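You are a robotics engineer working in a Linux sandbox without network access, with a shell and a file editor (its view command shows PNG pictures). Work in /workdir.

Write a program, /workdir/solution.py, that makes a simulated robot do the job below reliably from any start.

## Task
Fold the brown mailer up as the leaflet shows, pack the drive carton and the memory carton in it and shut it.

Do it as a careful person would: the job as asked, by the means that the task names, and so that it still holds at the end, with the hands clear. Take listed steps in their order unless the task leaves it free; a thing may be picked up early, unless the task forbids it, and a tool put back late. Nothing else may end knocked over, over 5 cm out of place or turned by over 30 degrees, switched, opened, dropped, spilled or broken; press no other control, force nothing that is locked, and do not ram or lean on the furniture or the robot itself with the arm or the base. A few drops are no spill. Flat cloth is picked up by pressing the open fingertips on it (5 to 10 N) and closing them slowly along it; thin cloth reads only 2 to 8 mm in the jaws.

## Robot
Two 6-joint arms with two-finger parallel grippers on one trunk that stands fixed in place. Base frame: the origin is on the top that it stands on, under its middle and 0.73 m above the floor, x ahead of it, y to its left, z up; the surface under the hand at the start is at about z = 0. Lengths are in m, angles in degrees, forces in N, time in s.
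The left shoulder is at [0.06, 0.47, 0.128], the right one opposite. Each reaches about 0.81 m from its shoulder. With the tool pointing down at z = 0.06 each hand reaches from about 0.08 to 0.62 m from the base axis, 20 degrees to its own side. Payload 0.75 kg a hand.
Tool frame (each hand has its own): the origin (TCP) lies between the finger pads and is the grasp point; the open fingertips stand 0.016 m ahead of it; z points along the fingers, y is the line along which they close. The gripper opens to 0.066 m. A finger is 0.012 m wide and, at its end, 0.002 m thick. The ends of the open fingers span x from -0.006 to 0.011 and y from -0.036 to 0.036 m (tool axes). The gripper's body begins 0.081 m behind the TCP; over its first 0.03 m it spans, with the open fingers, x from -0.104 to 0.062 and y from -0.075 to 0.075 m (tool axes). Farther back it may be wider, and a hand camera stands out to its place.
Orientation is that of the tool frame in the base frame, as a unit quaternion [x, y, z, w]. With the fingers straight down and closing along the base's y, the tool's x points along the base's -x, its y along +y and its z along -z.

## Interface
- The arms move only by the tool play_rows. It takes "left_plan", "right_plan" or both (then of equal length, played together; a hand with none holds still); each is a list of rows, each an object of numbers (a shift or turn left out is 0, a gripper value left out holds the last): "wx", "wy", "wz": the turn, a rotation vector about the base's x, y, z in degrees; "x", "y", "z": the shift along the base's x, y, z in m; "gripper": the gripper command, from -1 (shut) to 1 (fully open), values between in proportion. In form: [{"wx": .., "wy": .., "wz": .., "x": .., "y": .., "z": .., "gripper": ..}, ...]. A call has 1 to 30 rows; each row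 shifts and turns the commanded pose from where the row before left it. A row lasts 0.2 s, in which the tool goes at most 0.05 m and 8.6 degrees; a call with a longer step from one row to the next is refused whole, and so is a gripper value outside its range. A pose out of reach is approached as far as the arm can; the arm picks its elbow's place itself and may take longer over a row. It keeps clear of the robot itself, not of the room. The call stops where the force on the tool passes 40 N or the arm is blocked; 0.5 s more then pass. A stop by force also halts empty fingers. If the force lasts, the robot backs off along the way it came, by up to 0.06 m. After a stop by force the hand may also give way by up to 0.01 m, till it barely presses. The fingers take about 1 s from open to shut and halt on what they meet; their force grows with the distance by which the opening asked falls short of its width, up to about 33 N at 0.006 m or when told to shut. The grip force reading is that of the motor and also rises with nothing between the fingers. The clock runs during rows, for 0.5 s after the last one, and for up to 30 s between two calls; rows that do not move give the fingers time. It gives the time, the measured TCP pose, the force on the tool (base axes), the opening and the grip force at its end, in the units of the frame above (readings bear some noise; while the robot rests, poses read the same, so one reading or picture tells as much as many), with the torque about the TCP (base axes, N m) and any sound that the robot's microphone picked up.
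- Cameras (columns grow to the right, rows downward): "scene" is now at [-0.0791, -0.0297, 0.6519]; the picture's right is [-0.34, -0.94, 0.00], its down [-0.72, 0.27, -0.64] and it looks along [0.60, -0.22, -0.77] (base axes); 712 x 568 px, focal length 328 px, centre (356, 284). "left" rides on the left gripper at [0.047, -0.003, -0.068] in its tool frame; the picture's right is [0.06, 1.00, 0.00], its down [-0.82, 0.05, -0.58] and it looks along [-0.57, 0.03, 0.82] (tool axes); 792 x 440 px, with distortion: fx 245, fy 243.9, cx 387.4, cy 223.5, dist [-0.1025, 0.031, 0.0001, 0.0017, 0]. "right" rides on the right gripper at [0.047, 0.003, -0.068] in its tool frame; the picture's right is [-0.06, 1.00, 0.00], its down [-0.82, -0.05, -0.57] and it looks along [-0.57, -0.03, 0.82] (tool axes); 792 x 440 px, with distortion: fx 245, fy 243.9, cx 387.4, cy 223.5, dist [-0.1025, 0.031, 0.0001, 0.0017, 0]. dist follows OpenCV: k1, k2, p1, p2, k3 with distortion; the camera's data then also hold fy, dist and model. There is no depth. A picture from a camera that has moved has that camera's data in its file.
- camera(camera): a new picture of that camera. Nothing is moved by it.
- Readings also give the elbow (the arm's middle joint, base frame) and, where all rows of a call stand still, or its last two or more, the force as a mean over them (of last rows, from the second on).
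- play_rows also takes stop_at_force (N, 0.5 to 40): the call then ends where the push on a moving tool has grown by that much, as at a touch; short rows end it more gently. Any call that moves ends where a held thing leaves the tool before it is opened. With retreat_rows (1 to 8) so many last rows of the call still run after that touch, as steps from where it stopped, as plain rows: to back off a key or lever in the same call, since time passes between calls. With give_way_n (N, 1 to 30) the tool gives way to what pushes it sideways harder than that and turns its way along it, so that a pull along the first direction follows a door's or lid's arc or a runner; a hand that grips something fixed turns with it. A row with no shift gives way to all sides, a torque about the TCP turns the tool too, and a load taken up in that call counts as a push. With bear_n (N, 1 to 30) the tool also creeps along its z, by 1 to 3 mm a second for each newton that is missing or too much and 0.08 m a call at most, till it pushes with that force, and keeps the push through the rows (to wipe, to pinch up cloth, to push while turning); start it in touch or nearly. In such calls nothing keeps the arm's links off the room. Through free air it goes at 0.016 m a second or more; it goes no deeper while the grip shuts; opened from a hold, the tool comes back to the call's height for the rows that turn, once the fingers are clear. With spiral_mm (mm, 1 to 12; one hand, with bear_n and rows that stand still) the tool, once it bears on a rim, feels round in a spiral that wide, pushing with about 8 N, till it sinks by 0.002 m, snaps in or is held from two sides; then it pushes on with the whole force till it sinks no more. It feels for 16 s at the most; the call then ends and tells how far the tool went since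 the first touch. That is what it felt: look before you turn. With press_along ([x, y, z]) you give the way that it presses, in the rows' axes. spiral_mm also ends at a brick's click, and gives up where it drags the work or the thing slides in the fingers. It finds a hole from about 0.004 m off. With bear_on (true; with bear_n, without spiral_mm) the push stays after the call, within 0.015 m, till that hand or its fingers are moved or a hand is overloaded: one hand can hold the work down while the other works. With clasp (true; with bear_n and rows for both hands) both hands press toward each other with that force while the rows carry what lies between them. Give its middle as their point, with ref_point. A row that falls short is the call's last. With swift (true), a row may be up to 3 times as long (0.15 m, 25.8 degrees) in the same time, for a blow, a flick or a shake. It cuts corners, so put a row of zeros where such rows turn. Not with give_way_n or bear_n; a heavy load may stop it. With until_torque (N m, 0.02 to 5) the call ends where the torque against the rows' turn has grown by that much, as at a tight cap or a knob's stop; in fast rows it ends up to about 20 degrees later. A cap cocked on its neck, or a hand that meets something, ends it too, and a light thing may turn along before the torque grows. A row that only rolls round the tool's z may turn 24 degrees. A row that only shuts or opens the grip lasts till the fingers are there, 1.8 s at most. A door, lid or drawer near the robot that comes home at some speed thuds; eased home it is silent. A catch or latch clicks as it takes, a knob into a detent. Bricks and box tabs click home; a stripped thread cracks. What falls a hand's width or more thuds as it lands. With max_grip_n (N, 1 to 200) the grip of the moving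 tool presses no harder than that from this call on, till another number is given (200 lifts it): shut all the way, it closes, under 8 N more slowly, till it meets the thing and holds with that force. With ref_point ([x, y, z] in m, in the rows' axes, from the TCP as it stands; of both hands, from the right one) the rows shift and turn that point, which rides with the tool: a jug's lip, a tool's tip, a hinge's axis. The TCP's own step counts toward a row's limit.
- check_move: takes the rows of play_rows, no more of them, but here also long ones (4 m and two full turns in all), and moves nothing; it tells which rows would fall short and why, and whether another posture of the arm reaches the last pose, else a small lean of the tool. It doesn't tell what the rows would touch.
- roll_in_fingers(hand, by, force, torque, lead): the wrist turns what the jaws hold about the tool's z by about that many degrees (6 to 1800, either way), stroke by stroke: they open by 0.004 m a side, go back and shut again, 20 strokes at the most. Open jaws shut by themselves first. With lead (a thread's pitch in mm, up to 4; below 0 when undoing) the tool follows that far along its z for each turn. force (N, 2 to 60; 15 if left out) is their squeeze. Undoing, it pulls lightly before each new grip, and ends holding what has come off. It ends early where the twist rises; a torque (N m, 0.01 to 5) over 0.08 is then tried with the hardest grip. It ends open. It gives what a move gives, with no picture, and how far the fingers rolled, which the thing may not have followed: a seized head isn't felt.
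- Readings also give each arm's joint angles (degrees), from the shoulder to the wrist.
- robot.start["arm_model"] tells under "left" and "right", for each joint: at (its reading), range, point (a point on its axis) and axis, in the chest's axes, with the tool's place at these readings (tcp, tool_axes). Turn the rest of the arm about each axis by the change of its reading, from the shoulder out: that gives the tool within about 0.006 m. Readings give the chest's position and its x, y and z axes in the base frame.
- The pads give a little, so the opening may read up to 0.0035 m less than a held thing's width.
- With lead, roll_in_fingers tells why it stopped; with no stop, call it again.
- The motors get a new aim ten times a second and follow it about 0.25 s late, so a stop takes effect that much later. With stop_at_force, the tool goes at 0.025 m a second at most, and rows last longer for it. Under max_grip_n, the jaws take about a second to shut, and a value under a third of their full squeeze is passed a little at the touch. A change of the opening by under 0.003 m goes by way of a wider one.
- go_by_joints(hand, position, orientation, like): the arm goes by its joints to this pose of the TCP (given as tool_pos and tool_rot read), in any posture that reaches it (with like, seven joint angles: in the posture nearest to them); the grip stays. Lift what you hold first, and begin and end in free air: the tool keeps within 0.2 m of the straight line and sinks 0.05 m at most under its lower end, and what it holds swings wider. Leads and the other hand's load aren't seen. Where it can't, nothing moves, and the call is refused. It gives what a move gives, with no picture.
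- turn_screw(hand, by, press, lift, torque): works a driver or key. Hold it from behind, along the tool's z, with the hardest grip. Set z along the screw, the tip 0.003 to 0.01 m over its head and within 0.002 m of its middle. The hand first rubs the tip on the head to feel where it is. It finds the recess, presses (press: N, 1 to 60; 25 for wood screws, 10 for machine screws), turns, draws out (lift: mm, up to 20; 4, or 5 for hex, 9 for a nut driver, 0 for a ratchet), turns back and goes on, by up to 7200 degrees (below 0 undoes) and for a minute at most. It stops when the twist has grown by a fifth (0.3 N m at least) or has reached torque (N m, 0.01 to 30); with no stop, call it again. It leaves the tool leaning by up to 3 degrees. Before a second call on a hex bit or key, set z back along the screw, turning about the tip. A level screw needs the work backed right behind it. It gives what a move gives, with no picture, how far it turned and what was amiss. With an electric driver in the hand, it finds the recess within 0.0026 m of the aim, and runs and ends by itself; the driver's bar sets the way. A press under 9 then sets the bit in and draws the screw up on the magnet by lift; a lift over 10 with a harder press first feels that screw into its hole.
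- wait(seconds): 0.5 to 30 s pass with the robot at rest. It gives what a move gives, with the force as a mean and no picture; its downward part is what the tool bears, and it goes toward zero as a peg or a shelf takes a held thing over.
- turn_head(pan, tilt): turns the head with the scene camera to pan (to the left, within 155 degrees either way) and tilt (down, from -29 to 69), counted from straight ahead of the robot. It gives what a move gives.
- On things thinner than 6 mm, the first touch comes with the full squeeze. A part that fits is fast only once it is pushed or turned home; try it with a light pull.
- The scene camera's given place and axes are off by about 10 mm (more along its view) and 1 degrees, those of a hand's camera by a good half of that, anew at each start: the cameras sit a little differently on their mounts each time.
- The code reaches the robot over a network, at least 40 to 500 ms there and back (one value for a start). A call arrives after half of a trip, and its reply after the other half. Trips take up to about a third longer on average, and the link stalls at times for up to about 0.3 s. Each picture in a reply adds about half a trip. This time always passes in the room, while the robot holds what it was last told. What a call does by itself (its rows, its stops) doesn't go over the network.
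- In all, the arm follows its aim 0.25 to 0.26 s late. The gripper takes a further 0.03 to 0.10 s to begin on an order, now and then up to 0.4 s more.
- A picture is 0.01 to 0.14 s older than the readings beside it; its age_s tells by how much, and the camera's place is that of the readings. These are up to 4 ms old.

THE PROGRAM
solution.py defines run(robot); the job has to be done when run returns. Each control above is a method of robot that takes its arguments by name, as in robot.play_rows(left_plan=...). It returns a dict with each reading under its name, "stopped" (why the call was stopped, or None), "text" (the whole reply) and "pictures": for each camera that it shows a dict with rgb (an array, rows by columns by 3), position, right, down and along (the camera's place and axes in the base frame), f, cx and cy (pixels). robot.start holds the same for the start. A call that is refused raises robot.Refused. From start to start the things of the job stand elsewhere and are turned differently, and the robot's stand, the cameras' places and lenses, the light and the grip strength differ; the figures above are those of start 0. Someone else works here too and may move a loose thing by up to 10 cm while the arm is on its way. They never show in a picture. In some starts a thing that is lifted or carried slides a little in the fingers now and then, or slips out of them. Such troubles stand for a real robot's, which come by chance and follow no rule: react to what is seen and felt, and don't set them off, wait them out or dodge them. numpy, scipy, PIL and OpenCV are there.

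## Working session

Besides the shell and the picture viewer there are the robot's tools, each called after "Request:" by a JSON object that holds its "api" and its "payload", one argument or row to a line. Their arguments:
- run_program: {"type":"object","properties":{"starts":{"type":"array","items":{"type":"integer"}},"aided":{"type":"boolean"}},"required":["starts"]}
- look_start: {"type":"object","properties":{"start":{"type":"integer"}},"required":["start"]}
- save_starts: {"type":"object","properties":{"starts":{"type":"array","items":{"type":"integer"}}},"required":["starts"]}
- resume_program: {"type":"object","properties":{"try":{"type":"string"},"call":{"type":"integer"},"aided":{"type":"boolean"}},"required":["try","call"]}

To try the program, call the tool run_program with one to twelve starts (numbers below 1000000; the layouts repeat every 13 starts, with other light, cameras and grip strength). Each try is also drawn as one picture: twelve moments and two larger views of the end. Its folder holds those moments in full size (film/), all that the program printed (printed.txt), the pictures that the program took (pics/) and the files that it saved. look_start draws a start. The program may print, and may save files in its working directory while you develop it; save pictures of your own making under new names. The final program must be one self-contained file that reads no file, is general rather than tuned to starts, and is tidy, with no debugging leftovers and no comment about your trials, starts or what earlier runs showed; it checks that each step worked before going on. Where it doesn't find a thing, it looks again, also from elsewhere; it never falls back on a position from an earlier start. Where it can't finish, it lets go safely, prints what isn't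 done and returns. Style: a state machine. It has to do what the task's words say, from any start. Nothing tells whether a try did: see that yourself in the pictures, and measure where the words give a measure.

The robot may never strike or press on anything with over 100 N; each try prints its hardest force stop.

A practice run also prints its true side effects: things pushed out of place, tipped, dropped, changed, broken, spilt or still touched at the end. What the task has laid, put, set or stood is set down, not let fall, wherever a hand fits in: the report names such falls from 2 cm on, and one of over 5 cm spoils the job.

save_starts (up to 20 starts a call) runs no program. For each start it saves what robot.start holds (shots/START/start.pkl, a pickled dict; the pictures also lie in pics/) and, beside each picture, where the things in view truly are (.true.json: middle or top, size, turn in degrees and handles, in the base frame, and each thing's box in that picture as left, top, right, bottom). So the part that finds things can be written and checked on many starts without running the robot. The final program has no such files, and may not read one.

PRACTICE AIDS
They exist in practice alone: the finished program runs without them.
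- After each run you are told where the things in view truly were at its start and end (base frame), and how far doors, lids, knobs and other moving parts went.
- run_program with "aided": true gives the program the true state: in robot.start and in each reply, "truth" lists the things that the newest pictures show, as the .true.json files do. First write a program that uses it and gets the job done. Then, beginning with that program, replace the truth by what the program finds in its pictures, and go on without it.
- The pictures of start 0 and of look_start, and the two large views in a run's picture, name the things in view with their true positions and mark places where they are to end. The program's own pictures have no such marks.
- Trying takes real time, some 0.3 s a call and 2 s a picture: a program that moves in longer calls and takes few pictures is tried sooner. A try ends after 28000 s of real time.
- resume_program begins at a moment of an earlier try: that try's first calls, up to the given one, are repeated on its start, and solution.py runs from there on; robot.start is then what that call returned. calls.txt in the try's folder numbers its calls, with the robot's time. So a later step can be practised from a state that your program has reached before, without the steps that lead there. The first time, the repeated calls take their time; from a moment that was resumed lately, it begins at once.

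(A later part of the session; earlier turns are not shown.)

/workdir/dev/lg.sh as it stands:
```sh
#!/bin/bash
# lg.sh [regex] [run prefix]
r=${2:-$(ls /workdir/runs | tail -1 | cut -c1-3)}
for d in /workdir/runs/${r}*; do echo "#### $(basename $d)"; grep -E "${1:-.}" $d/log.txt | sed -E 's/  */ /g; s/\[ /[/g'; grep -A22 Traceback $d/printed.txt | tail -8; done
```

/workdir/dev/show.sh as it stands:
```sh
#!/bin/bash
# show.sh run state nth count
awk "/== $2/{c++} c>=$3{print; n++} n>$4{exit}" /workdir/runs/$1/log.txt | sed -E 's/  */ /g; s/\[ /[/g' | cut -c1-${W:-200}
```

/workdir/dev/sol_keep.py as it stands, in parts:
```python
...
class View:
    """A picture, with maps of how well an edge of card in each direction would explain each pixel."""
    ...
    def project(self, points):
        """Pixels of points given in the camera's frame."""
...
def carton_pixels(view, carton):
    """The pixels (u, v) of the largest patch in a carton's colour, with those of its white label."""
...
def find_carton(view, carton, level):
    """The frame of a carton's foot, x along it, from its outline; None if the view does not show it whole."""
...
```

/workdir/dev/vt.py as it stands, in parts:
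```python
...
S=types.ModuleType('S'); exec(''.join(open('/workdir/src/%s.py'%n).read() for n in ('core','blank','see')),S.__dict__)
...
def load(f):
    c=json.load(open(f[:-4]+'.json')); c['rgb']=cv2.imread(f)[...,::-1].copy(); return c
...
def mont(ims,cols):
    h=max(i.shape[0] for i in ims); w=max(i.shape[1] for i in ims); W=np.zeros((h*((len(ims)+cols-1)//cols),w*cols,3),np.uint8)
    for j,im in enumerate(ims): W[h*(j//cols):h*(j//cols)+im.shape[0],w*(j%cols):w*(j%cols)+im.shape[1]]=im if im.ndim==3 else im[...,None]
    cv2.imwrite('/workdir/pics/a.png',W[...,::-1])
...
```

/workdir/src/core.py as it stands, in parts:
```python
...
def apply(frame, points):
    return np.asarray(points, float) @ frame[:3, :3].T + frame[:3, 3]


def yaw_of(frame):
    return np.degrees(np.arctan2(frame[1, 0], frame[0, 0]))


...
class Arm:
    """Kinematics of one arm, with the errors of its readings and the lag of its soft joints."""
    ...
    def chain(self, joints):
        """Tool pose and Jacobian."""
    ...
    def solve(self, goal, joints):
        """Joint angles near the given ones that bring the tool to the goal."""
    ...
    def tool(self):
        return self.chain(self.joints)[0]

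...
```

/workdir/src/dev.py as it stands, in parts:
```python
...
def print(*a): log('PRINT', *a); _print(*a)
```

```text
truly, at the start (base frame, m): brown mailer middle [0.215, 0.014, 0.002], turned 103.0 degrees; drive carton middle [0.262, -0.32, 0.013], turned 93.0 degrees; brown mailer inside top [0.211, 0.013, 0.003], turned 103.0 degrees; memory carton middle [0.162, -0.324, 0.013], turned 93.0 degrees; order tray middle [0.212, -0.322, 0.006], turned 93.0 degrees; brown mailer left inner wall middle [0.261, -0.179, 0.002], turned to 0.0 degrees (shut 90.0, open 0.0); brown mailer left wall top middle [0.253, -0.146, 0.002], turned to 0.0 degrees (shut 90.0, open 0.0); brown mailer left outer wall middle [0.245, -0.112, 0.002], turned to -0.0 degrees (shut 90.0, open 0.0); brown mailer left back ear middle [0.156, -0.124, 0.002], turned to 0.0 degrees (shut 90.0, open 0.0); brown mailer left front ear middle [0.33, -0.083, 0.002], turned to -0.0 degrees (shut 90.0, open 0.0); brown mailer left lid wing middle [0.065, -0.134, 0.002], turned to 0.0 degrees (shut 90.0, open 0.0); brown mailer right front ear middle [0.274, 0.153, 0.002], turned to -0.0 degrees (shut 90.0, open 0.0); brown mailer right inner wall middle [0.17, 0.208, 0.002], turned to 0.0 degrees (shut 90.0, open 0.0)
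truly, at the end (base frame, m): brown mailer middle [0.247, -0.007, 0.002], turned 81.0 degrees; order tray middle [0.212, -0.322, 0.006], turned 93.0 degrees; brown mailer left wall top middle [0.232, -0.101, 0.065], turned to 81.9 degrees (shut 90.0, open 0.0); brown mailer right wall top middle [0.263, 0.087, 0.065], turned to 80.8 degrees (shut 90.0, open 0.0); brown mailer left outer wall middle [0.231, -0.104, 0.033], turned to 89.6 degrees (shut 90.0, open 0.0); brown mailer left inner wall middle [0.232, -0.097, 0.035], turned to 97.4 degrees (shut 90.0, open 0.0); brown mailer right outer wall middle [0.264, 0.09, 0.033], turned to 89.6 degrees (shut 90.0, open 0.0); brown mailer right inner wall middle [0.263, 0.083, 0.035], turned to 98.4 degrees (shut 90.0, open 0.0); brown mailer right front ear middle [0.299, 0.081, 0.035], turned to 89.8 degrees (shut 90.0, open 0.0); brown mailer lid middle [0.244, -0.006, 0.062], turned to 94.5 degrees (shut 90.0, open 0.0); brown mailer front wall middle [0.309, -0.017, 0.033], turned to 83.3 degrees (shut 90.0, open 0.0); brown mailer tuck flap middle [0.301, -0.016, 0.032], turned to 84.6 degrees (shut 90.0, open 0.0); brown mailer back wall middle [0.188, 0.003, 0.033], turned to 87.8 degrees (shut 90.0, open 0.0)
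truly, parts that move: brown mailer left inner wall turns from 90 (shut) to 0 (open) degrees: 0 at the start, 0 to 108.7 on the way, 97.4 at the end; brown mailer left wall top turns from 90 (shut) to 0 (open) degrees: 0 at the start, 0 to 98.7 on the way, 81.9 at the end; brown mailer left outer wall turns from 90 (shut) to 0 (open) degrees: -0 at the start, -0.3 to 90.4 on the way, 89.6 at the end; brown mailer left back ear turns from 90 (shut) to 0 (open) degrees: 0 at the start, 0 to 151 on the way, 89.5 at the end; brown mailer left front ear turns from 90 (shut) to 0 (open) degrees: -0 at the start, -8.2 to 164.6 on the way, 89.6 at the end; brown mailer left lid wing turns from 90 (shut) to 0 (open) degrees: 0 at the start, -1.2 to 92.7 on the way, 89 at the end; brown mailer right front ear turns from 90 (shut) to 0 (open) degrees: -0 at the start, -0 to 152.6 on the way, 89.8 at the end; brown mailer right inner wall turns from 90 (shut) to 0 (open) degrees: 0 at the start, 0 to 103.6 on the way, 98.4 at the end
tuck_flap: the tuck flap is not behind the front wall
The mailer is folded, packed and shut.

start 29: the program ran to its end; ended at 897 s after 425 calls; force stops 0; side effects: none; picture: runs/093_start29/film.png
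truly, at the start (base frame, m): brown mailer middle [0.349, 0.031, 0.002], turned 109.0 degrees; drive carton middle [0.272, -0.437, 0.013], turned 27.0 degrees; brown mailer inside top [0.345, 0.029, 0.003], turned 109.0 degrees; memory carton middle [0.228, -0.347, 0.013], turned 27.0 degrees; brown mailer back wall middle [0.263, 0.002, 0.002], turned to -0.0 degrees (shut 90.0, open 0.0); brown mailer left back ear middle [0.303, -0.113, 0.002], turned to 0.0 degrees (shut 90.0, open 0.0); brown mailer lid middle [0.179, -0.027, 0.002], turned to -0.0 degrees (shut 90.0, open 0.0); brown mailer right back ear middle [0.226, 0.117, 0.002], turned to 0.0 degrees (shut 90.0, open 0.0); brown mailer left outer wall middle [0.39, -0.092, 0.002], turned to -0.0 degrees (shut 90.0, open 0.0); order tray middle [0.25, -0.392, 0.006], turned 27.0 degrees; brown mailer right outer wall middle [0.307, 0.154, 0.002], turned to -0.0 degrees (shut 90.0, open 0.0); brown mailer front wall middle [0.434, 0.06, 0.002], turned to 0.0 degrees (shut 90.0, open 0.0); brown mailer left lid wing middle [0.213, -0.131, 0.002], turned to 0.0 degrees (shut 90.0, open 0.0); brown mailer right lid wing middle [0.143, 0.078, 0.002], turned to 0.0 degrees (shut 90.0, open 0.0); brown mailer left wall top middle [0.402, -0.126, 0.002], turned to 0.0 degrees (shut 90.0, open 0.0); brown mailer right wall top middle [0.296, 0.187, 0.002], turned to 0.0 degrees (shut 90.0, open 0.0)
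truly, at the end (base frame, m): brown mailer middle [0.171, -0.12, 0.002], turned 50.0 degrees; memory carton middle [0.14, -0.142, 0.012], turned -40.0 degrees; brown mailer tuck flap middle [0.213, -0.155, 0.072], turned to 96.4 degrees (shut 90.0, open 0.0); brown mailer front wall middle [0.219, -0.16, 0.033], turned to 83.2 degrees (shut 90.0, open 0.0); order tray middle [0.25, -0.392, 0.006], turned 27.0 degrees; brown mailer left front ear middle [0.138, -0.216, 0.035], turned to 89.9 degrees (shut 90.0, open 0.0); brown mailer lid middle [0.167, -0.117, 0.082], turned to 72.3 degrees (shut 90.0, open 0.0); brown mailer left lid wing middle [0.117, -0.19, 0.06], turned to 88.6 degrees (shut 90.0, open 0.0); brown mailer left wall top middle [0.11, -0.193, 0.065], turned to 79.8 degrees (shut 90.0, open 0.0); brown mailer left inner wall middle [0.112, -0.191, 0.035], turned to 99.5 degrees (shut 90.0, open 0.0); brown mailer left outer wall middle [0.108, -0.196, 0.033], turned to 89.6 degrees (shut 90.0, open 0.0); brown mailer right front ear middle [0.259, -0.07, 0.035], turned to 89.9 degrees (shut 90.0, open 0.0); brown mailer right lid wing middle [0.229, -0.054, 0.06], turned to 88.6 degrees (shut 90.0, open 0.0); brown mailer right wall top middle [0.231, -0.047, 0.065], turned to 79.6 degrees (shut 90.0, open 0.0); brown mailer right inner wall middle [0.229, -0.049, 0.035], turned to 99.7 degrees (shut 90.0, open 0.0); brown mailer right outer wall middle [0.233, -0.044, 0.033], turned to 89.6 degrees (shut 90.0, open 0.0)
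truly, parts that move: brown mailer back wall turns from 90 (shut) to 0 (open) degrees: -0 at the start, -0 to 127.7 on the way, 89.8 at the end; brown mailer left back ear turns from 90 (shut) to 0 (open) degrees: 0 at the start, 0 to 148.5 on the way, 89.5 at the end; brown mailer lid turns from 90 (shut) to 0 (open) degrees: -0 at the start, -3.3 to 72.9 on the way, 72.3 at the end; brown mailer right back ear turns from 90 (shut) to 0 (open) degrees: 0 at the start, 0 to 153.9 on the way, 89.5 at the end; brown mailer left outer wall turns from 90 (shut) to 0 (open) degrees: -0 at the start, -1.7 to 90.4 on the way, 89.6 at the end; brown mailer right outer wall turns from 90 (shut) to 0 (open) degrees: -0 at the start, -7.9 to 90.5 on the way, 89.6 at the end; brown mailer front wall turns from 90 (shut) to 0 (open) degrees: 0 at the start, 0 to 89.6 on the way, 83.2 at the end; brown mailer left lid wing turns from 90 (shut) to 0 (open) degrees: 0 at the start, 0 to 95 on the way, 88.6 at the end
tuck_flap: the tuck flap is not behind the front wall
grip_flap: the tuck flap is not gripped
grip_flap: the tuck flap is not gripped
grip_flap: the tuck flap is not gripped
grip_flap: the tuck flap is not gripped
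grip_flap: the tuck flap is not gripped
Not done: tuck flap, lid
```

```bash
cd /workdir; dev/lg.sh 'look_at_lid\+3|PRINT|!!.*(stopped|reach)' 093 | cut -c1-210
```

```text
#### 093_start13
56 !! raise_front+16 stopped in row 6 (right hand): the force on the tool passed its limit at 40 N [] [-12.7 6.6 -3.1] [-1.7 -1.9 1.8]
PRINT grip_front: the front wall is not gripped
PRINT grip_front: the mailer has been moved
215 !! roll_inner+17 stopped in row 5 (left hand): the held thing left the tool [] [1.7 -12.6 -3.2] [0.4 1. 0.6]
347 look look_at_lid+3 fit 1.19 (229 20 y-12.5 t0 l0 r0) err [1 1 0] [0 0 1] Lid=71/71 Flap=96/96
355 look look_at_lid+3 fit 1.15 (231 21 y-13.9 t0 l0 r0) err [3 3 0] [0 0 0] Lid=93/91 Flap=86/84
PRINT The mailer is folded, packed and shut.
#### 093_start14
174 !! roll_inner+18 stopped in row 8 (left hand): the held thing left the tool [] [-0.8 0.5 0.2] [0.1 -0.7 0.8]
303 look look_at_lid+3 fit 1.16 (235 7 y-15.4 t0 l0 r0) err [-1 0 0] [0 0 0] Lid=76/75 Flap=95/79
PRINT tuck_flap: the tuck flap is not behind the front wall
317 look look_at_lid+3 fit 1.22 (247 -11 y-13.3 t0 l0 r0) err [-1 0 0] [0 0 0] Lid=77/76 Flap=94/87
PRINT grip_flap: the tuck flap is not gripped
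335 look look_at_lid+3 fit 1.26 (235 -36 y-17.5 t0 l0 r0) err [1 2 0] [0 0 -1] Lid=77/76 Flap=94/87
342 look look_at_lid+3 fit 1.25 (234 -37 y-17.3 t0 l0 r0) err [1 0 0] [0 0 0] Lid=94/92 Flap=86/90
PRINT The mailer is folded, packed and shut.
#### 093_start15
PRINT grip_front: the front wall is not gripped
88 !! align+22 stopped in row 3 (right hand): the force on the tool passed its limit at 40 N [] [-6.3 7.7 -1.9] [7.4 10.1 1.6]
PRINT grip_front: the mailer has been moved
PRINT grip_front: the mailer has been moved
PRINT grip_front: the front wall is not gripped
196 !! roll_inner+15 stopped in row 6 (right hand): the held thing left the tool [] [0.9 -0.3 1. ] [-0.5 3.2 -0.2]
248 !! roll_inner+17 stopped in row 5 (left hand): the held thing left the tool [] [1.1 -11. -4.2] [0.4 -0.6 0.3]
251 !! roll_inner+18 stopped in row 8 (left hand): the held thing left the tool [] [0.5 3.2 0.1] [-0.1 -0.3 -0.4]
296 !! fetch+22 stopped in row 2 (right hand): the force on the tool passed its limit at 48 N [] [-2.3 1.3 -1.6] [-1.7 -2.8 5.7]
PRINT fetch: the drive carton is not gripped
340 !! fetch+21 ['right hand out of reach, approached as far as the arm can: row 2 (row ']
341 !! fetch+21 ['right hand out of reach, approached as far as the arm can: row 1 (row ']
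342 !! fetch+21 ['right hand out of reach, approached as far as the arm can: row 1 (row ']
PRINT fetch: a hand does not get where it should: right hand out of reach, approached as far as the arm can: row 1 (row 1: the arm would meet the robot's body; short by 0.004 m and 1.0 degrees)
357 !! fetch+21 ['right hand out of reach, approached as far as the arm can: row 2 (row ']
358 !! fetch+21 ['right hand out of reach, approached as far as the arm can: row 1 (row ']
360 !! fetch+22 ['right hand out of reach, approached as far as the arm can: row 1 (row ']
361 !! fetch+22 ['right hand out of reach, approached as far as the arm can: row 1 (row ']
362 !! fetch+22 ['right hand out of reach, approached as far as the arm can: row 1 (row ']
PRINT fetch: a hand does not get where it should: right hand out of reach, approached as far as the arm can: row 1 (row 1: the arm would meet the robot's body; short by 0.008 m and 0.0 degrees)
375 !! fetch+21 ['right hand out of reach, approached as far as the arm can: row 2 (row ']
377 !! fetch+22 ['right hand out of reach, approached as far as the arm can: row 1 (row ']
378 !! fetch+22 ['right hand out of reach, approached as far as the arm can: row 1 (row ']
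379 !! fetch+22 ['right hand out of reach, approached as far as the arm can: row 1 (row ']
PRINT fetch: a hand does not get where it should: right hand out of reach, approached as far as the arm can: row 1 (row 1: the arm would meet the robot's body; short by 0.008 m and 1.0 degrees)
392 !! fetch+21 ['right hand out of reach, approached as far as the arm can: row 2 (row ']
393 !! fetch+21 ['right hand out of reach, approached as far as the arm can: row 1 (row ']
394 !! fetch+21 ['right hand out of reach, approached as far as the arm can: row 1 (row ']
PRINT fetch: a hand does not get where it should: right hand out of reach, approached as far as the arm can: row 1 (row 1: the arm would meet the robot's body; short by 0.004 m and 1.0 degrees)
PRINT Not done: memory carton, lid wings, tuck flap, lid
#### 093_start17
165 !! roll_inner+17 stopped in row 5 (left hand): the held thing left the tool [] [2.2 -13.4 -4.7] [0.8 -0.5 0.9]
168 !! roll_inner+18 stopped in row 8 (left hand): the held thing left the tool [] [-2.9 5.7 1.5] [0.5 1.5 0.5]
307 look look_at_lid+3 fit 1.18 (228 19 y-12.7 t0 l0 r0) err [-1 0 0] [0 0 1] Lid=73/72 Flap=95/96
315 look look_at_lid+3 fit 1.26 (230 20 y-13.4 t0 l0 r0) err [1 2 0] [0 0 0] Lid=94/93 Flap=85/104
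PRINT The mailer is folded, packed and shut.
#### 093_start19
125 !! roll_inner+15 stopped in row 6 (right hand): the held thing left the tool [] [1.4 -0.5 2.4] [2.4 11.7 0.7]
178 !! roll_inner+17 stopped in row 3 (left hand): the held thing left the tool [] [1.9 -10. -0.4] [0.9 1.7 -0.9]
PRINT fetch: the memory carton has been moved
329 look look_at_lid+3 fit 1.17 (241 6 y-10.9 t0 l0 r0) err [-1 0 0] [0 0 1] Lid=77/77 Flap=95/78
PRINT tuck_flap: the tuck flap is not behind the front wall
343 look look_at_lid+3 fit 1.21 (254 -16 y-11.8 t0 l0 r0) err [0 1 0] [0 0 0] Lid=80/79 Flap=94/102
350 look look_at_lid+3 fit 1.17 (255 -15 y-11.8 t0 l0 r0) err [0 1 0] [0 0 0] Lid=93/91 Flap=86/97
PRINT The mailer is folded, packed and shut.
#### 093_start20
PRINT grip_front: the front wall is not gripped
PRINT grip_front: the mailer has been moved
186 !! roll_inner+15 stopped in row 6 (right hand): the held thing left the tool [] [1.7 0.3 1. ] [2.2 7.1 0.5]
189 !! roll_inner+17 stopped in row 5 (right hand): the held thing left the tool [] [0.9 0.3 1.1] [1.8 8. 0. ]
194 !! roll_inner+18 stopped in row 8 (right hand): the held thing left the tool [] [-0.4 -0.7 1.8] [-0.5 -1.4 0.9]
398 look look_at_lid+3 fit 1.23 (200 8 y-11.6 t0 l0 r0) err [0 0 0] [0 0 -1] Lid=77/79 Flap=59/55
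PRINT tuck_flap: the tuck flap is not behind the front wall
412 look look_at_lid+3 fit 1.14 (212 -10 y-11.1 t0 l0 r0) err [1 1 0] [0 0 -1] Lid=63/64 Flap=58/56
449 look look_at_lid+3 fit 1.17 (223 5 y-11.0 t0 l0 r0) err [0 -1 0] [0 0 -1] Lid=75/75 Flap=92/89
456 look look_at_lid+3 fit 1.23 (225 6 y-10.6 t0 l0 r0) err [0 1 0] [0 0 -1] Lid=97/94 Flap=82/82
PRINT The mailer is folded, packed and shut.
#### 093_start21
PRINT grip_front: the front wall is not gripped
139 !! roll_inner+18 stopped in row 8 (right hand): the held thing left the tool [] [-0.2 2.3 1.4] [-1.8 -7. 0. ]
186 !! roll_inner+17 stopped in row 5 (left hand): the held thing left the tool [] [3.5 -12.2 -0.7] [1.5 1.8 0.3]
321 look look_at_lid+3 fit 1.07 (231 15 y-11.9 t0 l0 r0) err [0 -1 0] [0 0 1] Lid=75/74 Flap=93/92
329 look look_at_lid+3 fit 1.20 (235 16 y-13.1 t0 l0 r0) err [3 1 0] [0 0 -1] Lid=95/93 Flap=84/83
PRINT The mailer is folded, packed and shut.
#### 093_start22
189 !! roll_inner+17 stopped in row 5 (left hand): the held thing left the tool [] [1.3 -11.7 -5.4] [0.6 0.1 0.6]
332 look look_at_lid+3 fit 1.16 (222 18 y-13.6 t0 l0 r0) err [1 -1 0] [0 0 0] Lid=68/69 Flap=96/91
340 look look_at_lid+3 fit 1.28 (222 18 y-13.4 t0 l0 r0) err [1 0 0] [0 0 0] Lid=92/91 Flap=87/103
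PRINT The mailer is folded, packed and shut.
#### 093_start25
49 !! raise_front+14 stopped in row 4 (right hand): the force on the tool passed its limit at 40 N [] [-10.2 7.8 -0.7] [-0.7 -0.2 1.8]
127 !! seat_tabs+8 stopped in row 5 (right hand): the held thing left the tool [] [0.2 -0.1 1.3] [-1.2 -10.2 1.1]
173 !! roll_inner+18 stopped in row 8 (left hand): the held thing left the tool [] [-1. 2.9 -0.1] [-0.2 -4.1 -0.4]
303 look look_at_lid+3 fit 1.11 (231 14 y-11.3 t0 l0 r0) err [0 0 0] [0 0 0] Lid=75/75 Flap=94/78
PRINT tuck_flap: the tuck flap is not behind the front wall
317 look look_at_lid+3 fit 1.20 (243 -7 y-9.7 t0 l0 r0) err [0 0 0] [0 0 0] Lid=76/76 Flap=94/89
324 look look_at_lid+3 fit 1.23 (243 -6 y-9.9 t0 l0 r0) err [0 1 0] [0 0 0] Lid=94/92 Flap=85/82
PRINT The mailer is folded, packed and shut.
#### 093_start29
118 !! roll_inner+15 stopped in row 6 (right hand): the held thing left the tool [] [1.7 0.4 0.5] [3.9 10.4 -2.5]
171 !! roll_inner+17 stopped in row 1 (left hand): the held thing left the tool [] [-1.9 1.6 -0.2] [0.9 -3.6 0.4]
313 look look_at_lid+3 fit 1.04 (231 9 y-15.1 t0 l0 r0) err [0 1 0] [0 0 1] Lid=71/72 Flap=96/84
PRINT tuck_flap: the tuck flap is not behind the front wall
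327 look look_at_lid+3 fit 1.23 (243 -9 y-15.5 t0 l0 r0) err [0 1 0] [0 0 -1] Lid=73/72 Flap=96/89
PRINT grip_flap: the tuck flap is not gripped
346 look look_at_lid+3 fit 1.19 (230 -35 y-20.7 t0 l0 r0) err [0 2 0] [0 0 -1] Lid=73/72 Flap=96/89
PRINT grip_flap: the tuck flap is not gripped
367 look look_at_lid+3 fit 1.18 (216 -58 y-25.7 t0 l0 r0) err [0 1 0] [0 0 -1] Lid=73/71 Flap=96/89
PRINT grip_flap: the tuck flap is not gripped
388 look look_at_lid+3 fit 1.18 (201 -81 y-31.2 t0 l0 r0) err [1 1 0] [0 0 -1] Lid=72/71 Flap=96/90
PRINT grip_flap: the tuck flap is not gripped
408 look look_at_lid+3 fit 1.20 (183 -101 y-35.6 t0 l0 r0) err [1 1 0] [0 0 -2] Lid=72/71 Flap=96/87
PRINT grip_flap: the tuck flap is not gripped
PRINT Not done: tuck flap, lid
```

```bash
cd /workdir && W=190 dev/show.sh 093_start15 fetch 1 62
```

```text
284 == fetch clock 644
285 mv fetch+2 L[27 285 192] e[2 -3 2] F[10 -9 3] o0.0 R[35 -282 192] e[1 0 2] F[10 10 3] o0.0
286 look fetch+3 fit 1.30 (257 -0 y-0.8 t0 l0 r0) err [1 0 0] [0 0 0] l.in=100/60 r.top=80/80 r.in=100/100
289 mv fetch+11 R[66 -412 134] e[0 -1 0] F[3 2 6] o66.1
293 mv fetch+11 R[60 -411 62] e[-2 -1 -2] F[13 3 -4] o66.1
295 mv fetch+21 R[61 -401 34] e[0 -1 0] F[2 0 7] o66.1
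296 !! fetch+22 stopped in row 2 (right hand): the force on the tool passed its limit at 48 N [] [-2.3 1.3 -1.6] [-1.7 -2.8 5.7]
297 mv fetch+22 R[60 -398 23] e[0 0 0] F[0 2 39] o66.1
298 mv fetch+23 R[63 -398 23] e[3 1 -1] F[-5 0 26] o0.1
PRINT fetch: the drive carton is not gripped
298 == recover clock 663
299 mv withdraw+7 L[31 285 190] e[3 1 -1] F[10 -7 6] o0.0
300 mv withdraw+8 L[25 283 192] e[1 -2 2] F[-9 5 -6] o0.0
301 mv withdraw+7 R[67 -398 158] e[6 1 -6] F[2 1 -9] o0.1
302 mv withdraw+8 R[34 -285 190] e[2 -1 0] F[-7 -7 -7] o0.1
303 look recover+25 fit 1.30 (257 -0 y-0.8 t0 l0 r0) err [1 0 0] [0 0 0]
303 == press_tabs clock 670
303 == fetch clock 670
304 mv fetch+2 L[22 288 187] e[-3 3 -3] F[0 0 5] o0.0 R[30 -285 187] e[-2 0 -3] F[9 10 5] o0.1
305 look fetch+3 fit 1.30 (257 -0 y-0.8 t0 l0 r0) err [1 0 0] [0 0 0]
307 mv fetch+11 R[71 -409 136] e[-1 0 2] F[0 1 8] o66.0
309 mv fetch+11 R[67 -409 64] e[-1 -1 0] F[2 0 6] o66.0
311 mv fetch+21 R[67 -398 35] e[0 0 1] F[2 -1 7] o66.0
312 mv fetch+22 R[67 -399 10] e[0 0 0] F[3 -1 7] o66.0
313 mv fetch+23 R[66 -399 9] e[0 0 -1] F[3 1 11] o51.8
314 mv fetch+26 R[67 -395 125] e[1 3 1] F[2 2 -10] o51.8
314 == stow clock 687
315 mv stow+5 R[42 -152 123] e[2 -2 -2] F[-8 -13 -5] o51.8
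318 mv stow+7 R[14 30 81] e[-1 0 -1] F[10 27 0] o51.8
319 carton dri [-1 30 86 0 0]
319 look stow+7 fit 1.27 (257 -0 y-0.8 t0 l0 r0) err [1 0 0] [0 0 0]
320 mv stow+9 R[16 32 50] e[1 2 10] F[-3 -4 4] o51.8
324 mv stow+10 R[12 29 15] e[-1 -1 -2] F[-2 -4 -8] o51.8
326 mv stow+11 R[4 32 12] e[0 2 0] F[0 -1 -9] o51.8
327 mv stow+12 R[3 33 16] e[-1 3 4] F[6 15 -4] o60.1
328 mv stow+14 R[32 31 119] e[2 1 9] F[-13 -29 -8] o60.1
329 carton dri [-6 31 12 0 0]
329 look stow+15 fit 1.29 (252 0 y-0.7 t0 l0 r0) err [1 -1 0] [0 0 0]
331 mv stow+17 R[35 -175 143] e[-5 -5 -7] F[7 14 1] o60.1
331 == fetch clock 717
332 mv fetch+2 L[33 282 194] e[4 -3 4] F[2 0 -7] o0.0 R[34 -283 192] e[-3 2 2] F[9 10 3] o60.1
333 look fetch+3 fit 1.31 (252 0 y-0.7 t0 l0 r0) err [1 -1 0] [0 0 0]
336 mv fetch+11 R[-25 -436 133] e[-1 -1 -1] F[-2 -2 3] o66.1
338 mv fetch+11 R[-28 -430 63] e[-1 2 -1] F[1 -2 8] o66.1
340 !! fetch+21 ['right hand out of reach, approached as far as the arm can: row 2 (row ']
341 !! fetch+21 ['right hand out of reach, approached as far as the arm can: row 1 (row ']
342 !! fetch+21 ['right hand out of reach, approached as far as the arm can: row 1 (row ']
342 mv fetch+21 R[-26 -426 46] e[0 0 0] F[0 -2 8] o66.1
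PRINT fetch: a hand does not get where it should: right hand out of reach, approached as far as the arm can: row 1 (row 1: the arm would meet the robot's body; short by 0.004 m and 1.0 degre
342 == recover clock 730
343 mv withdraw+7 L[29 286 190] e[-1 2 -2] F[5 -3 6] o0.0
344 mv withdraw+8 L[32 284 196] e[2 -2 6] F[-8 6 -7] o0.0
345 mv withdraw+7 R[-26 -427 164] e[0 -1 0] F[3 2 -10] o66.1
346 mv withdraw+8 R[37 -285 187] e[1 -1 -3] F[-7 -8 -6] o66.1
347 look recover+25 fit 1.30 (252 0 y-0.7 t0 l0 r0) err [1 -1 0] [0 0 0]
347 == press_tabs clock 737
347 == fetch clock 737
348 mv fetch+2 L[26 288 186] e[-3 2 -4] F[1 -2 7] o0.0 R[39 -283 191] e[2 1 1] F[5 3 -4] o66.1
349 look fetch+3 fit 1.31 (252 -0 y-0.7 t0 l0 r0) err [1 -1 0] [0 0 0]
352 mv fetch+11 R[-22 -436 135] e[2 -1 1] F[-10 -5 -5] o66.1
355 mv fetch+11 R[-25 -433 64] e[2 -1 0] F[-8 -1 -1] o66.1
357 !! fetch+21 ['right hand out of reach, approached as far as the arm can: row 2 (row ']
358 !! fetch+21 ['right hand out of reach, approached as far as the arm can: row 1 (row ']
```

```bash
cd /workdir && for s in 13 15 20 21 14 17; do echo "## $s"; W=170 dev/show.sh 093_start$s raise_front 1 30 | grep -A12 -E 'raise_front\+(2[0-9])' | grep -E 'look|grip_front|PRINT' | head -9; done
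```

```text
## 13
63 look raise_front+22 fit 1.17 (260 62 y9.0 t0 l0 r0) err [0 0 0] [0 0 0] F=28/43 l.fe=58/56
63 == grip_front clock 142
65 mv grip_front+6 L[111 71 65] e[1 -3 0] F[-13 9 3] o50.0
66 look grip_front+6 fit 1.17 (260 62 y9.0 t0 l0 r0) err [1 0 0] [0 0 0]
67 mv grip_front+7 L[73 48 22] e[-2 3 0] F[5 -1 6] o50.0
68 mv grip_front+8 L[68 45 14] e[-1 0 0] F[-1 3 4] o14.9
69 mv grip_front+9 L[65 43 18] e[-4 -2 4] F[3 1 14] o7.0/26
PRINT grip_front: the front wall is not gripped
## 15
69 look raise_front+22 fit 1.16 (267 61 y9.0 t0 l0 r0) err [0 -1 0] [0 0 0] F=32/43 l.fe=57/55
69 == grip_front clock 159
73 mv grip_front+6 L[112 74 64] e[2 1 -1] F[1 -1 -7] o50.0
74 look grip_front+6 fit 1.16 (267 61 y9.0 t0 l0 r0) err [0 -1 0] [0 0 0]
75 mv grip_front+7 L[76 45 25] e[1 0 4] F[3 -3 5] o50.0
76 mv grip_front+8 L[71 44 16] e[2 -1 2] F[3 0 8] o12.4
77 mv grip_front+9 L[67 44 19] e[-2 -1 5] F[0 5 12] o6.4/19
PRINT grip_front: the front wall is not gripped
## 20
72 look raise_front+22 fit 1.11 (253 56 y9.4 t0 l0 r0) err [1 0 0] [0 0 0] F=31/39 l.fe=57/56
72 == grip_front clock 157
74 mv grip_front+6 L[111 74 61] e[-1 1 -2] F[-2 2 -8] o50.1
75 look grip_front+6 fit 1.11 (253 56 y9.4 t0 l0 r0) err [1 0 0] [0 0 0]
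76 mv grip_front+7 L[75 44 24] e[-1 -1 2] F[4 -2 5] o50.1
77 mv grip_front+8 L[71 45 15] e[1 0 1] F[0 0 5] o12.2
78 mv grip_front+9 L[68 43 19] e[-1 -2 5] F[-1 4 10] o6.5/13
PRINT grip_front: the front wall is not gripped
## 21
57 look raise_front+22 fit 1.11 (267 65 y15.1 t0 l0 r0) err [0 0 0] [0 0 0] F=30/44 l.fe=58/48
57 == grip_front clock 149
59 mv grip_front+6 L[110 71 67] e[1 -2 1] F[-10 10 0] o50.2
60 look grip_front+6 fit 1.11 (267 65 y15.1 t0 l0 r0) err [0 0 0] [0 0 0]
61 mv grip_front+7 L[74 46 20] e[-1 1 -2] F[4 0 8] o50.0
62 mv grip_front+8 L[69 45 14] e[1 0 0] F[6 -3 6] o12.7
63 mv grip_front+9 L[66 44 17] e[-3 -1 3] F[1 2 12] o6.3/15
PRINT grip_front: the front wall is not gripped
## 14
61 look raise_front+22 fit 1.06 (260 63 y13.8 t0 l0 r0) err [0 0 0] [0 0 0] F=41/43 l.fe=45/44
61 == grip_front clock 144
63 mv grip_front+6 L[112 72 65] e[1 -1 0] F[-13 10 1] o50.0
64 look grip_front+6 fit 1.07 (260 63 y13.8 t0 l0 r0) err [0 0 0] [0 0 0]
65 mv grip_front+7 L[75 46 20] e[-1 1 -1] F[6 0 9] o49.3
66 mv grip_front+8 L[68 44 14] e[-1 -1 0] F[3 -1 5] o12.3
67 mv grip_front+9 L[67 44 15] e[-3 -1 1] F[2 -1 8] o2.1/23
68 mv grip_front+11 L[57 44 19] e[-2 -1 2] F[8 -12 -2] o2.1/23
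69 look grip_front+12 fit 1.06 (258 63 y14.1 t0 l0 r0) err [0 0 0] [0 0 0] F=87/89
## 17
55 look raise_front+22 fit 1.07 (268 63 y10.6 t0 l0 r0) err [0 0 0] [0 0 0] F=36/43 l.fe=55/54
55 == grip_front clock 147
56 mv grip_front+6 L[110 74 62] e[0 1 -3] F[5 -2 6] o50.0
57 look grip_front+6 fit 1.07 (268 63 y10.6 t0 l0 r0) err [0 0 0] [0 0 0]
58 mv grip_front+7 L[74 48 22] e[-1 3 0] F[5 -2 5] o50.0
59 mv grip_front+8 L[68 44 13] e[-1 -1 -1] F[5 -3 5] o11.8/0
60 mv grip_front+9 L[66 42 17] e[-3 -3 3] F[3 1 11] o2.3/33
61 mv grip_front+11 L[57 40 22] e[-2 -5 5] F[8 -10 2] o1.9/33
62 look grip_front+12 fit 1.07 (267 57 y10.7 t0 l0 r0) err [1 0 0] [0 0 0] F=87/89
```

```bash
cd /workdir && for s in 13 15 20 21 14 17 19 22 25 29; do echo "## $s"; W=170 dev/show.sh 093_start$s raise_front 1 30 | grep -E 'raise_front\+(14|16|17|18|19|22)' | head -6; done; sed -n 285,310p src/job.py | cat -n | sed -n '14,20p' | cut -c1-120
```

```text
## 13
55 mv raise_front+14 L[92 87 38] e[4 -13 28] F[7 -4 34] o17.6
56 !! raise_front+16 stopped in row 6 (right hand): the force on the tool passed its limit at 40 N [] [-12.7 6.6 -3.1] [-1.7 -1.9 1.8]
57 mv raise_front+16 L[56 92 45] e[4 -5 14] F[0 3 15] o2.0/33
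58 mv raise_front+17 L[78 91 45] e[10 -6 14] F[3 7 -2] o2.0/33
59 mv raise_front+18 L[72 86 46] e[4 -11 15] F[-1 5 -3] o30.1
60 mv raise_front+19 L[41 99 103] e[2 -8 9] F[1 -1 -10] o30.1
## 15
62 mv raise_front+14 L[96 106 29] e[8 6 19] F[3 17 24] o2.1/33
63 mv raise_front+16 L[53 97 40] e[2 0 9] F[-1 0 13] o1.7/33
64 mv raise_front+17 L[74 96 43] e[6 0 12] F[0 5 0] o1.8/33
65 mv raise_front+18 L[71 94 43] e[3 -3 12] F[-1 3 -3] o30.1
66 mv raise_front+19 L[40 106 99] e[1 -1 5] F[2 -1 -10] o30.1
69 look raise_front+22 fit 1.16 (267 61 y9.0 t0 l0 r0) err [0 -1 0] [0 0 0] F=32/43 l.fe=57/55
## 20
65 mv raise_front+14 L[91 100 36] e[3 -1 26] F[1 14 31] o9.5/30
66 mv raise_front+16 L[53 96 39] e[1 -1 8] F[-1 -1 12] o1.9/30
67 mv raise_front+17 L[73 95 42] e[5 -2 11] F[0 6 1] o1.9/30
68 mv raise_front+18 L[71 93 41] e[3 -3 10] F[-1 3 -3] o29.8
69 mv raise_front+19 L[39 105 98] e[0 -2 4] F[1 1 -10] o29.8
72 look raise_front+22 fit 1.11 (253 56 y9.4 t0 l0 r0) err [1 0 0] [0 0 0] F=31/39 l.fe=57/56
## 21
50 mv raise_front+14 L[93 93 37] e[5 -7 27] F[1 7 29] o12.4
51 mv raise_front+16 L[54 96 41] e[2 -1 10] F[1 2 16] o2.1/24
52 mv raise_front+17 L[75 95 42] e[8 -2 11] F[2 6 2] o2.1/24
53 mv raise_front+18 L[70 93 41] e[3 -4 10] F[-1 7 -3] o30.3
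54 mv raise_front+19 L[38 106 98] e[-1 -2 4] F[2 0 -9] o30.3
57 look raise_front+22 fit 1.11 (267 65 y15.1 t0 l0 r0) err [0 0 0] [0 0 0] F=30/44 l.fe=58/48
## 14
54 mv raise_front+14 L[92 99 9] e[4 -2 -1] F[15 -10 0] o2.2/23
55 mv raise_front+16 L[56 99 32] e[4 2 1] F[5 2 10] o1.9/24
56 mv raise_front+17 L[71 99 30] e[4 3 -1] F[2 8 -6] o1.9/23
57 mv raise_front+18 L[69 93 32] e[2 -4 1] F[3 -4 -7] o30.0
58 mv raise_front+19 L[37 105 94] e[-2 -2 0] F[1 0 -10] o30.3
61 look raise_front+22 fit 1.06 (260 63 y13.8 t0 l0 r0) err [0 0 0] [0 0 0] F=41/43 l.fe=45/44
## 17
48 mv raise_front+14 L[96 104 24] e[8 4 14] F[9 11 28] o2.0/33
49 mv raise_front+16 L[54 96 37] e[2 -1 6] F[1 -2 13] o1.8/33
50 mv raise_front+17 L[73 95 40] e[5 -1 9] F[1 9 0] o1.9/33
51 mv raise_front+18 L[73 95 40] e[5 -1 9] F[-1 1 1] o29.9
52 mv raise_front+19 L[37 105 95] e[-1 -2 1] F[2 2 -11] o29.9
55 look raise_front+22 fit 1.07 (268 63 y10.6 t0 l0 r0) err [0 0 0] [0 0 0] F=36/43 l.fe=55/54
## 19
52 mv raise_front+14 L[92 100 12] e[4 0 2] F[13 -8 0] o1.9/33
53 mv raise_front+16 L[53 99 30] e[1 2 -1] F[4 13 3] o1.9/33
54 mv raise_front+17 L[69 99 30] e[1 2 0] F[-2 6 -7] o1.9/33
55 mv raise_front+18 L[69 93 34] e[1 -3 3] F[0 -1 -8] o30.0
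56 mv raise_front+19 L[38 105 97] e[0 -3 3] F[1 -1 -10] o29.9
59 look raise_front+22 fit 1.08 (255 63 y17.9 t0 l0 r0) err [0 0 0] [0 0 0] F=43/44 l.fe=43/44
## 22
66 mv raise_front+14 L[88 100 7] e[0 0 -3] F[12 -13 0] o2.2/21
67 mv raise_front+16 L[54 105 26] e[3 9 -5] F[7 11 4] o2.0/21
68 mv raise_front+17 L[67 106 23] e[0 9 -8] F[2 3 -13] o2.0/20
69 mv raise_front+18 L[65 99 26] e[-3 2 -4] F[1 -2 -8] o30.4
70 mv raise_front+19 L[34 108 91] e[-5 1 -2] F[2 -1 -10] o30.4
73 look raise_front+22 fit 1.13 (241 51 y16.8 t0 l0 r0) err [0 -1 0] [0 0 0] F=41/44 l.fe=44/44
## 25
49 !! raise_front+14 stopped in row 4 (right hand): the force on the tool passed its limit at 40 N [] [-10.2 7.8 -0.7] [-0.7 -0.2 1.8]
50 mv raise_front+14 L[92 95 17] e[4 -6 7] F[8 -9 -6] o1.9/30
51 mv raise_front+16 L[53 93 39] e[2 -3 8] F[2 1 1] o1.9/31
52 mv raise_front+17 L[70 92 38] e[3 -5 7] F[0 2 -13] o1.9/30
53 mv raise_front+18 L[70 88 43] e[3 -9 12] F[0 1 -8] o29.9
54 mv raise_front+19 L[41 99 106] e[2 -8 12] F[0 1 -10] o29.9
## 29
50 mv raise_front+14 L[93 99 11] e[5 -1 1] F[14 -10 0] o1.9/32
51 mv raise_front+16 L[54 98 33] e[3 1 2] F[2 -1 7] o1.8/32
52 mv raise_front+17 L[71 98 32] e[4 1 1] F[2 5 -9] o1.8/32
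53 mv raise_front+18 L[70 94 34] e[3 -3 3] F[1 0 -6] o29.9
54 mv raise_front+19 L[40 105 97] e[1 -3 3] F[1 1 -9] o29.8
57 look raise_front+22 fit 1.00 (266 62 y14.8 t0 l0 r0) err [1 -1 0] [0 0 0] F=43/44 l.fe=44/43
    14	        self.rig.move({"left": [self.at(1, (x, y, self.ground + z), scoop, lower) for x, y, z in ((98, 135, 5), (
    15	        self.rig.move({"left": by_ear(0)}, speed=0.025, grip={"left": 0}, free=False, hold=4)
    16	        require(self.arms["left"].opening > 0.001, "the front ear is not gripped")
    17	        self.rig.move({"left": [by_ear(front) for front in (15, 30, 45, 60, 72, 85)]}, speed=0.06, free=False, ho
    18	        self.rig.move({"left": by_ear(55)}, speed=0.06, free=False)
    19	        self.rig.move({}, grip={"left": 0.03}, hold=3)
    20	        self.rig.move({"left": backed(by_ear(55), 70)}, speed=0.08, free=False)
```

```bash
cd /workdir && for s in 13 15 20 21 17 14 19 22 25 29; do echo "## $s $(grep -B1 '== raise_front' runs/093_start$s/log.txt | head -1 | sed -E 's/.*\] //')"; W=130 dev/show.sh 093_start$s raise_front 1 30 | grep -E 'raise_front\+(11|13|14) ' | head -3 | sed 's/ R\[.*//'; done; sed -n 270,284p src/job.py
```

```text
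## 13 l.fe=22/23
52 mv raise_front+11 L[106 132 25] e[1 0 0] F[4 -2 6] o66.2
54 mv raise_front+13 L[92 76 28] e[5 3 0] F[-9 18 4] o66.2
55 mv raise_front+14 L[92 87 38] e[4 -13 28] F[7 -4 34] o17.6
## 15 l.fe=23/21
59 mv raise_front+11 L[103 131 22] e[-2 0 -3] F[11 -7 -7] o66.2
61 mv raise_front+13 L[93 77 29] e[6 4 2] F[-10 16 3] o66.2
62 mv raise_front+14 L[96 106 29] e[8 6 19] F[3 17 24] o2.1/33
## 20 l.fe=35/31
62 mv raise_front+11 L[105 130 21] e[0 -1 -3] F[3 0 5] o66.0
64 mv raise_front+13 L[91 76 29] e[4 3 3] F[-9 17 4] o66.0
65 mv raise_front+14 L[91 100 36] e[3 -1 26] F[1 14 31] o9.5/30
## 21 l.fe=24/27
47 mv raise_front+11 L[104 132 23] e[-1 0 -1] F[2 -1 5] o66.1
49 mv raise_front+13 L[92 74 28] e[5 1 2] F[-8 15 2] o66.1
50 mv raise_front+14 L[93 93 37] e[5 -7 27] F[1 7 29] o12.4
## 17 l.fe=23/25
45 mv raise_front+11 L[104 131 26] e[-1 0 0] F[4 -1 5] o65.8
47 mv raise_front+13 L[91 76 28] e[4 3 0] F[-10 16 4] o65.8
48 mv raise_front+14 L[96 104 24] e[8 4 14] F[9 11 28] o2.0/33
## 14 l.fe=20/21
51 mv raise_front+11 L[105 131 27] e[0 0 2] F[3 -1 6] o66.1
53 mv raise_front+13 L[90 74 26] e[3 1 -1] F[-8 15 3] o66.1
54 mv raise_front+14 L[92 99 9] e[4 -2 -1] F[15 -10 0] o2.2/23
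## 19 l.fe=23/25
49 mv raise_front+11 L[105 130 24] e[0 -1 0] F[0 1 4] o66.0
51 mv raise_front+13 L[91 74 27] e[4 1 0] F[-9 16 3] o66.0
52 mv raise_front+14 L[92 100 12] e[4 0 2] F[13 -8 0] o1.9/33
## 22 l.fe=31/32
63 mv raise_front+11 L[109 128 28] e[4 -3 3] F[-6 3 -4] o66.0
65 mv raise_front+13 L[88 75 24] e[1 2 -3] F[-6 15 4] o66.0
66 mv raise_front+14 L[88 100 7] e[0 0 -3] F[12 -13 0] o2.2/21
## 25 l.fe=22/23
46 mv raise_front+11 L[105 131 23] e[0 0 0] F[3 -2 5] o66.0
48 mv raise_front+13 L[91 75 27] e[4 2 1] F[-8 16 3] o65.9
49 !! raise_front+14 stopped in row 4 (right hand): the force on the tool passed its limit at 40 N [] [-10.2 7.8 -0.7] [-0.7 -0.2 
## 29 l.fe=24/26
47 mv raise_front+11 L[105 132 25] e[0 1 0] F[4 1 5] o65.6
49 mv raise_front+13 L[92 74 26] e[5 1 0] F[-10 15 3] o66.1
50 mv raise_front+14 L[93 99 11] e[5 -1 1] F[14 -10 0] o1.9/32
            radial = (apply(self.box, edge / 1000) - self.arms["left"].points[0]) * [1, 1, 0] @ self.box[:3, :3]
            radial /= np.linalg.norm(radial)
            push = -24 * (outward - 0.6 * (outward @ radial) * radial)
            self.rig.move({"right": self.at(1, (-33, 45, -15), pin), "left": self.at(1, edge + 10 * outward - 8 * Z, rod, lower)}, speed=0.04)
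            self.ground = apply(self.arms["left"].tool, lower)[2] * 1000
            self.rig.move({"left": self.at(1, edge + push + (self.ground - 5.5) * Z, rod, lower)}, speed=0.04, free=False)
            self.rig.move({"left": [self.at(1, spot(EAR, {EAR: angle, "front": angle / 4}, edge) + share * push, rod, lower)
                                    for angle, share in ((0, 0.6), (15, 0.6), (30, 0.7), (46, 0.9))]}, speed=0.03, free=False)
            self.rig.move({"left": self.at(1, edge + 20 * outward + 35 * Z, rod, lower), "right": self.at(1, (-33, 45, 20), pin)},
                          speed=0.06, free=False)
            self.look({**PLACE, "front": 1}, {EAR: 28}, hands=["left"], scan={EAR: range(0, 50, 3)})
            if self.shape[EAR] > 17:
                return "raise_front"
        raise Failed("the front ear does not come off the table")
```

```bash
cd /workdir && W=170 dev/show.sh 093_start15 grip_front 1 75 | tail -68 | grep -vE 'align\+(1[0-9]|2[0-2]) '
```

```text
78 mv withdraw+5 L[65 45 16] e[-4 0 2] F[-5 7 12] o34.5
79 mv withdraw+7 L[107 77 163] e[1 0 -5] F[0 -2 -8] o36.3
80 mv withdraw+8 L[50 219 194] e[-3 1 4] F[9 -8 3] o36.3
81 mv withdraw+7 R[-55 -207 207] e[-1 -1 6] F[3 0 -9] o0.2
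82 mv withdraw+8 R[-37 -344 191] e[0 1 1] F[12 7 4] o0.2
83 look recover+23 fit 1.17 (252 57 y9.5 t0 l0 r0) err [1 -1 0] [0 0 0] F=32/40 l.fe=57/56
83 == align clock 186
90 look align+24 fit 1.16 (251 62 y11.7 t0 l0 r0) err [0 -1 0] [0 0 0]
90 == grip_front clock 202
91 mv grip_front+6 L[109 73 63] e[-2 0 -1] F[2 -1 6] o49.6
92 look grip_front+6 fit 1.18 (261 52 y7.0 t0 l0 r0) err [0 0 0] [0 0 0]
PRINT grip_front: the mailer has been moved
92 == recover clock 206
93 mv withdraw+7 L[131 126 162] e[0 -2 -6] F[1 -1 -7] o49.6
94 mv withdraw+8 L[49 229 192] e[-3 1 2] F[9 -8 3] o49.6
95 mv withdraw+7 R[18 -133 169] e[1 1 5] F[0 1 -9] o0.2
96 mv withdraw+8 R[-21 -336 195] e[-4 1 5] F[11 7 4] o0.2
97 look recover+23 fit 1.19 (261 52 y7.0 t0 l0 r0) err [1 0 0] [0 0 0] F=30/36 l.fe=57/56
97 == align clock 218
104 look align+24 fit 1.13 (259 71 y14.5 t0 l0 r0) err [1 -1 0] [0 0 0]
104 == grip_front clock 233
106 mv grip_front+6 L[112 71 64] e[0 -2 0] F[-11 8 1] o49.4
107 look grip_front+6 fit 1.15 (283 66 y6.1 t0 l0 r0) err [1 0 0] [0 0 0] F=27/36 l.fe=43/56
PRINT grip_front: the mailer has been moved
107 == recover clock 238
108 mv withdraw+7 L[113 131 164] e[1 -1 -4] F[0 0 -8] o49.4
109 mv withdraw+8 L[24 220 190] e[-1 2 0] F[9 -8 3] o49.4
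110 mv withdraw+7 R[-2 -143 157] e[3 1 -6] F[-1 0 -9] o0.2
111 mv withdraw+8 R[-38 -348 197] e[-3 1 7] F[11 8 4] o0.2
112 look recover+23 fit 1.16 (283 66 y6.1 t0 l0 r0) err [1 0 0] [0 0 0] F=27/34 l.fe=43/56
112 == align clock 250
118 look align+24 fit 1.15 (270 73 y11.0 t0 l0 r0) err [1 -1 0] [0 0 0]
123 look align+24 fit 1.13 (261 68 y12.8 t0 l0 r0) err [1 -1 0] [0 0 0]
123 == grip_front clock 275
125 mv grip_front+6 L[111 73 63] e[0 0 -1] F[-3 1 -8] o49.3
126 look grip_front+6 fit 1.15 (265 68 y11.2 t0 l0 r0) err [1 0 0] [0 0 0]
130 mv grip_front+6 L[109 75 61] e[-3 2 -3] F[8 -6 -2] o49.3
131 mv grip_front+7 L[78 46 22] e[2 1 1] F[3 -1 5] o49.3
132 mv grip_front+8 L[71 44 15] e[1 -1 1] F[5 -1 5] o12.3
133 mv grip_front+9 L[67 43 18] e[-2 -2 4] F[-2 5 12] o6.8/16
PRINT grip_front: the front wall is not gripped
133 == recover clock 296
134 mv withdraw+5 L[67 43 16] e[-2 -2 2] F[3 1 11] o34.3
135 mv withdraw+7 L[111 72 165] e[3 -3 -3] F[1 -1 -8] o35.8
136 mv withdraw+8 L[59 212 192] e[-3 3 2] F[9 -8 4] o35.8
137 mv withdraw+7 R[-4 -151 165] e[4 1 1] F[0 0 -9] o0.2
138 mv withdraw+8 R[-52 -350 193] e[-3 0 3] F[10 7 4] o0.2
139 look recover+23 fit 1.16 (250 62 y11.3 t0 l0 r0) err [1 -1 0] [0 0 0] F=32/35 l.fe=43/55
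```

```bash
cd /workdir && grep -nE '^(28[6-9]|29[0-9]|30[5-9]|31[0-2]) ' runs/093_start15/calls.txt | cut -c1-110 | grep camera; ls runs/093_start15/pics | tail -70 | grep png | tr '\n' ' '; cat runs/093_start15/calls.txt | grep -c camera; sed -n 1,3p runs/093_start15/calls.txt | cut -c1-200
```

```text
286:286 646.3 s camera
287:287 648.0 s camera
290:290 652.5 s camera
294:294 656.3 s camera
305:305 673.2 s camera
306:306 674.5 s camera
308:308 678.1 s camera
310:310 680.1 s camera
286_scene.png 291_scene.png 296_scene.png 303_scene.png 310_scene.png 311_scene.png 314_right.png 318_right.png 327_scene.png 329_scene.png 330_scene.png 332_right.png 334_right.png 343_scene.png 353_scene.png 354_right.png 357_scene.png 358_scene.png 361_right.png 363_right.png 371_scene.png 373_scene.png 374_scene.png 377_right.png 380_right.png 391_scene.png 393_scene.png 394_scene.png 396_right.png 398_right.png 408_scene.png 410_scene.png 411_scene.png 413_right.png 415_right.png 104
1 0.9 s go_by_joints
2 1.8 s go_by_joints
3 4.5 s play_rows
```

```bash
cd /workdir && cat > /tmp/t.py <<'E'
import sys; sys.path.insert(0,'/workdir/dev')
from vt import *
from collections import namedtuple
C=namedtuple("Carton", "hue length width height place")(108, 104, 54, 18, 30)
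R='/workdir/runs/093_start15/'; ck=pickle.load(open(R+'ck_284.pkl','rb')); a=S.Arm.__new__(S.Arm); a.__dict__.update(ck[2]['right']); E=ck[3]
ims=[]
for n in (314,318,332,334):
    v=S.View(load(R+'pics/%d_right.png'%n)); j=a.solve(v.given@np.linalg.inv(E['mounts']['right']),a.read_joints); tool=a.chain(j+a.offset)[0]; v.camera=tool@E['mounts']['right']@E['errors']['right']
    p=S.find_carton(v,C,.004); print(n,p[:2,3]*1e3,S.yaw_of(p),S.apply(tool,S.TIP)*1e3)
    im=v.rgb.copy(); px=S.carton_pixels(v,C).astype(int); im[px[:,1],px[:,0],0]=200
    for z in (0,.018):
        c=S.apply(np.linalg.inv(v.camera)@p,np.array([(-.052,-.027,z),(.052,-.027,z),(.052,.027,z),(-.052,.027,z)])); q=v.project(np.concatenate([np.linspace(c[i],c[(i+1)%4],10) for i in range(4)])); cv2.polylines(im,[np.int32(q)],1,(0,255,0),1)
    ims.append(im)
mont(ims,2)
E
python3 /tmp/t.py
```

```text
314 [ 314.6 -415.8] 102.91928175675973 [ 318.3 -413.9  134. ]
318 [ 315.2 -415.7] 102.54287540545715 [ 311.7 -412.    62.5]
332 [ 319.9 -414.4] 103.0428266892104 [ 323.  -411.3  135.1]
334 [ 320.8 -414.1] 102.7490286238577 [ 319.1 -410.7   63.3]
```

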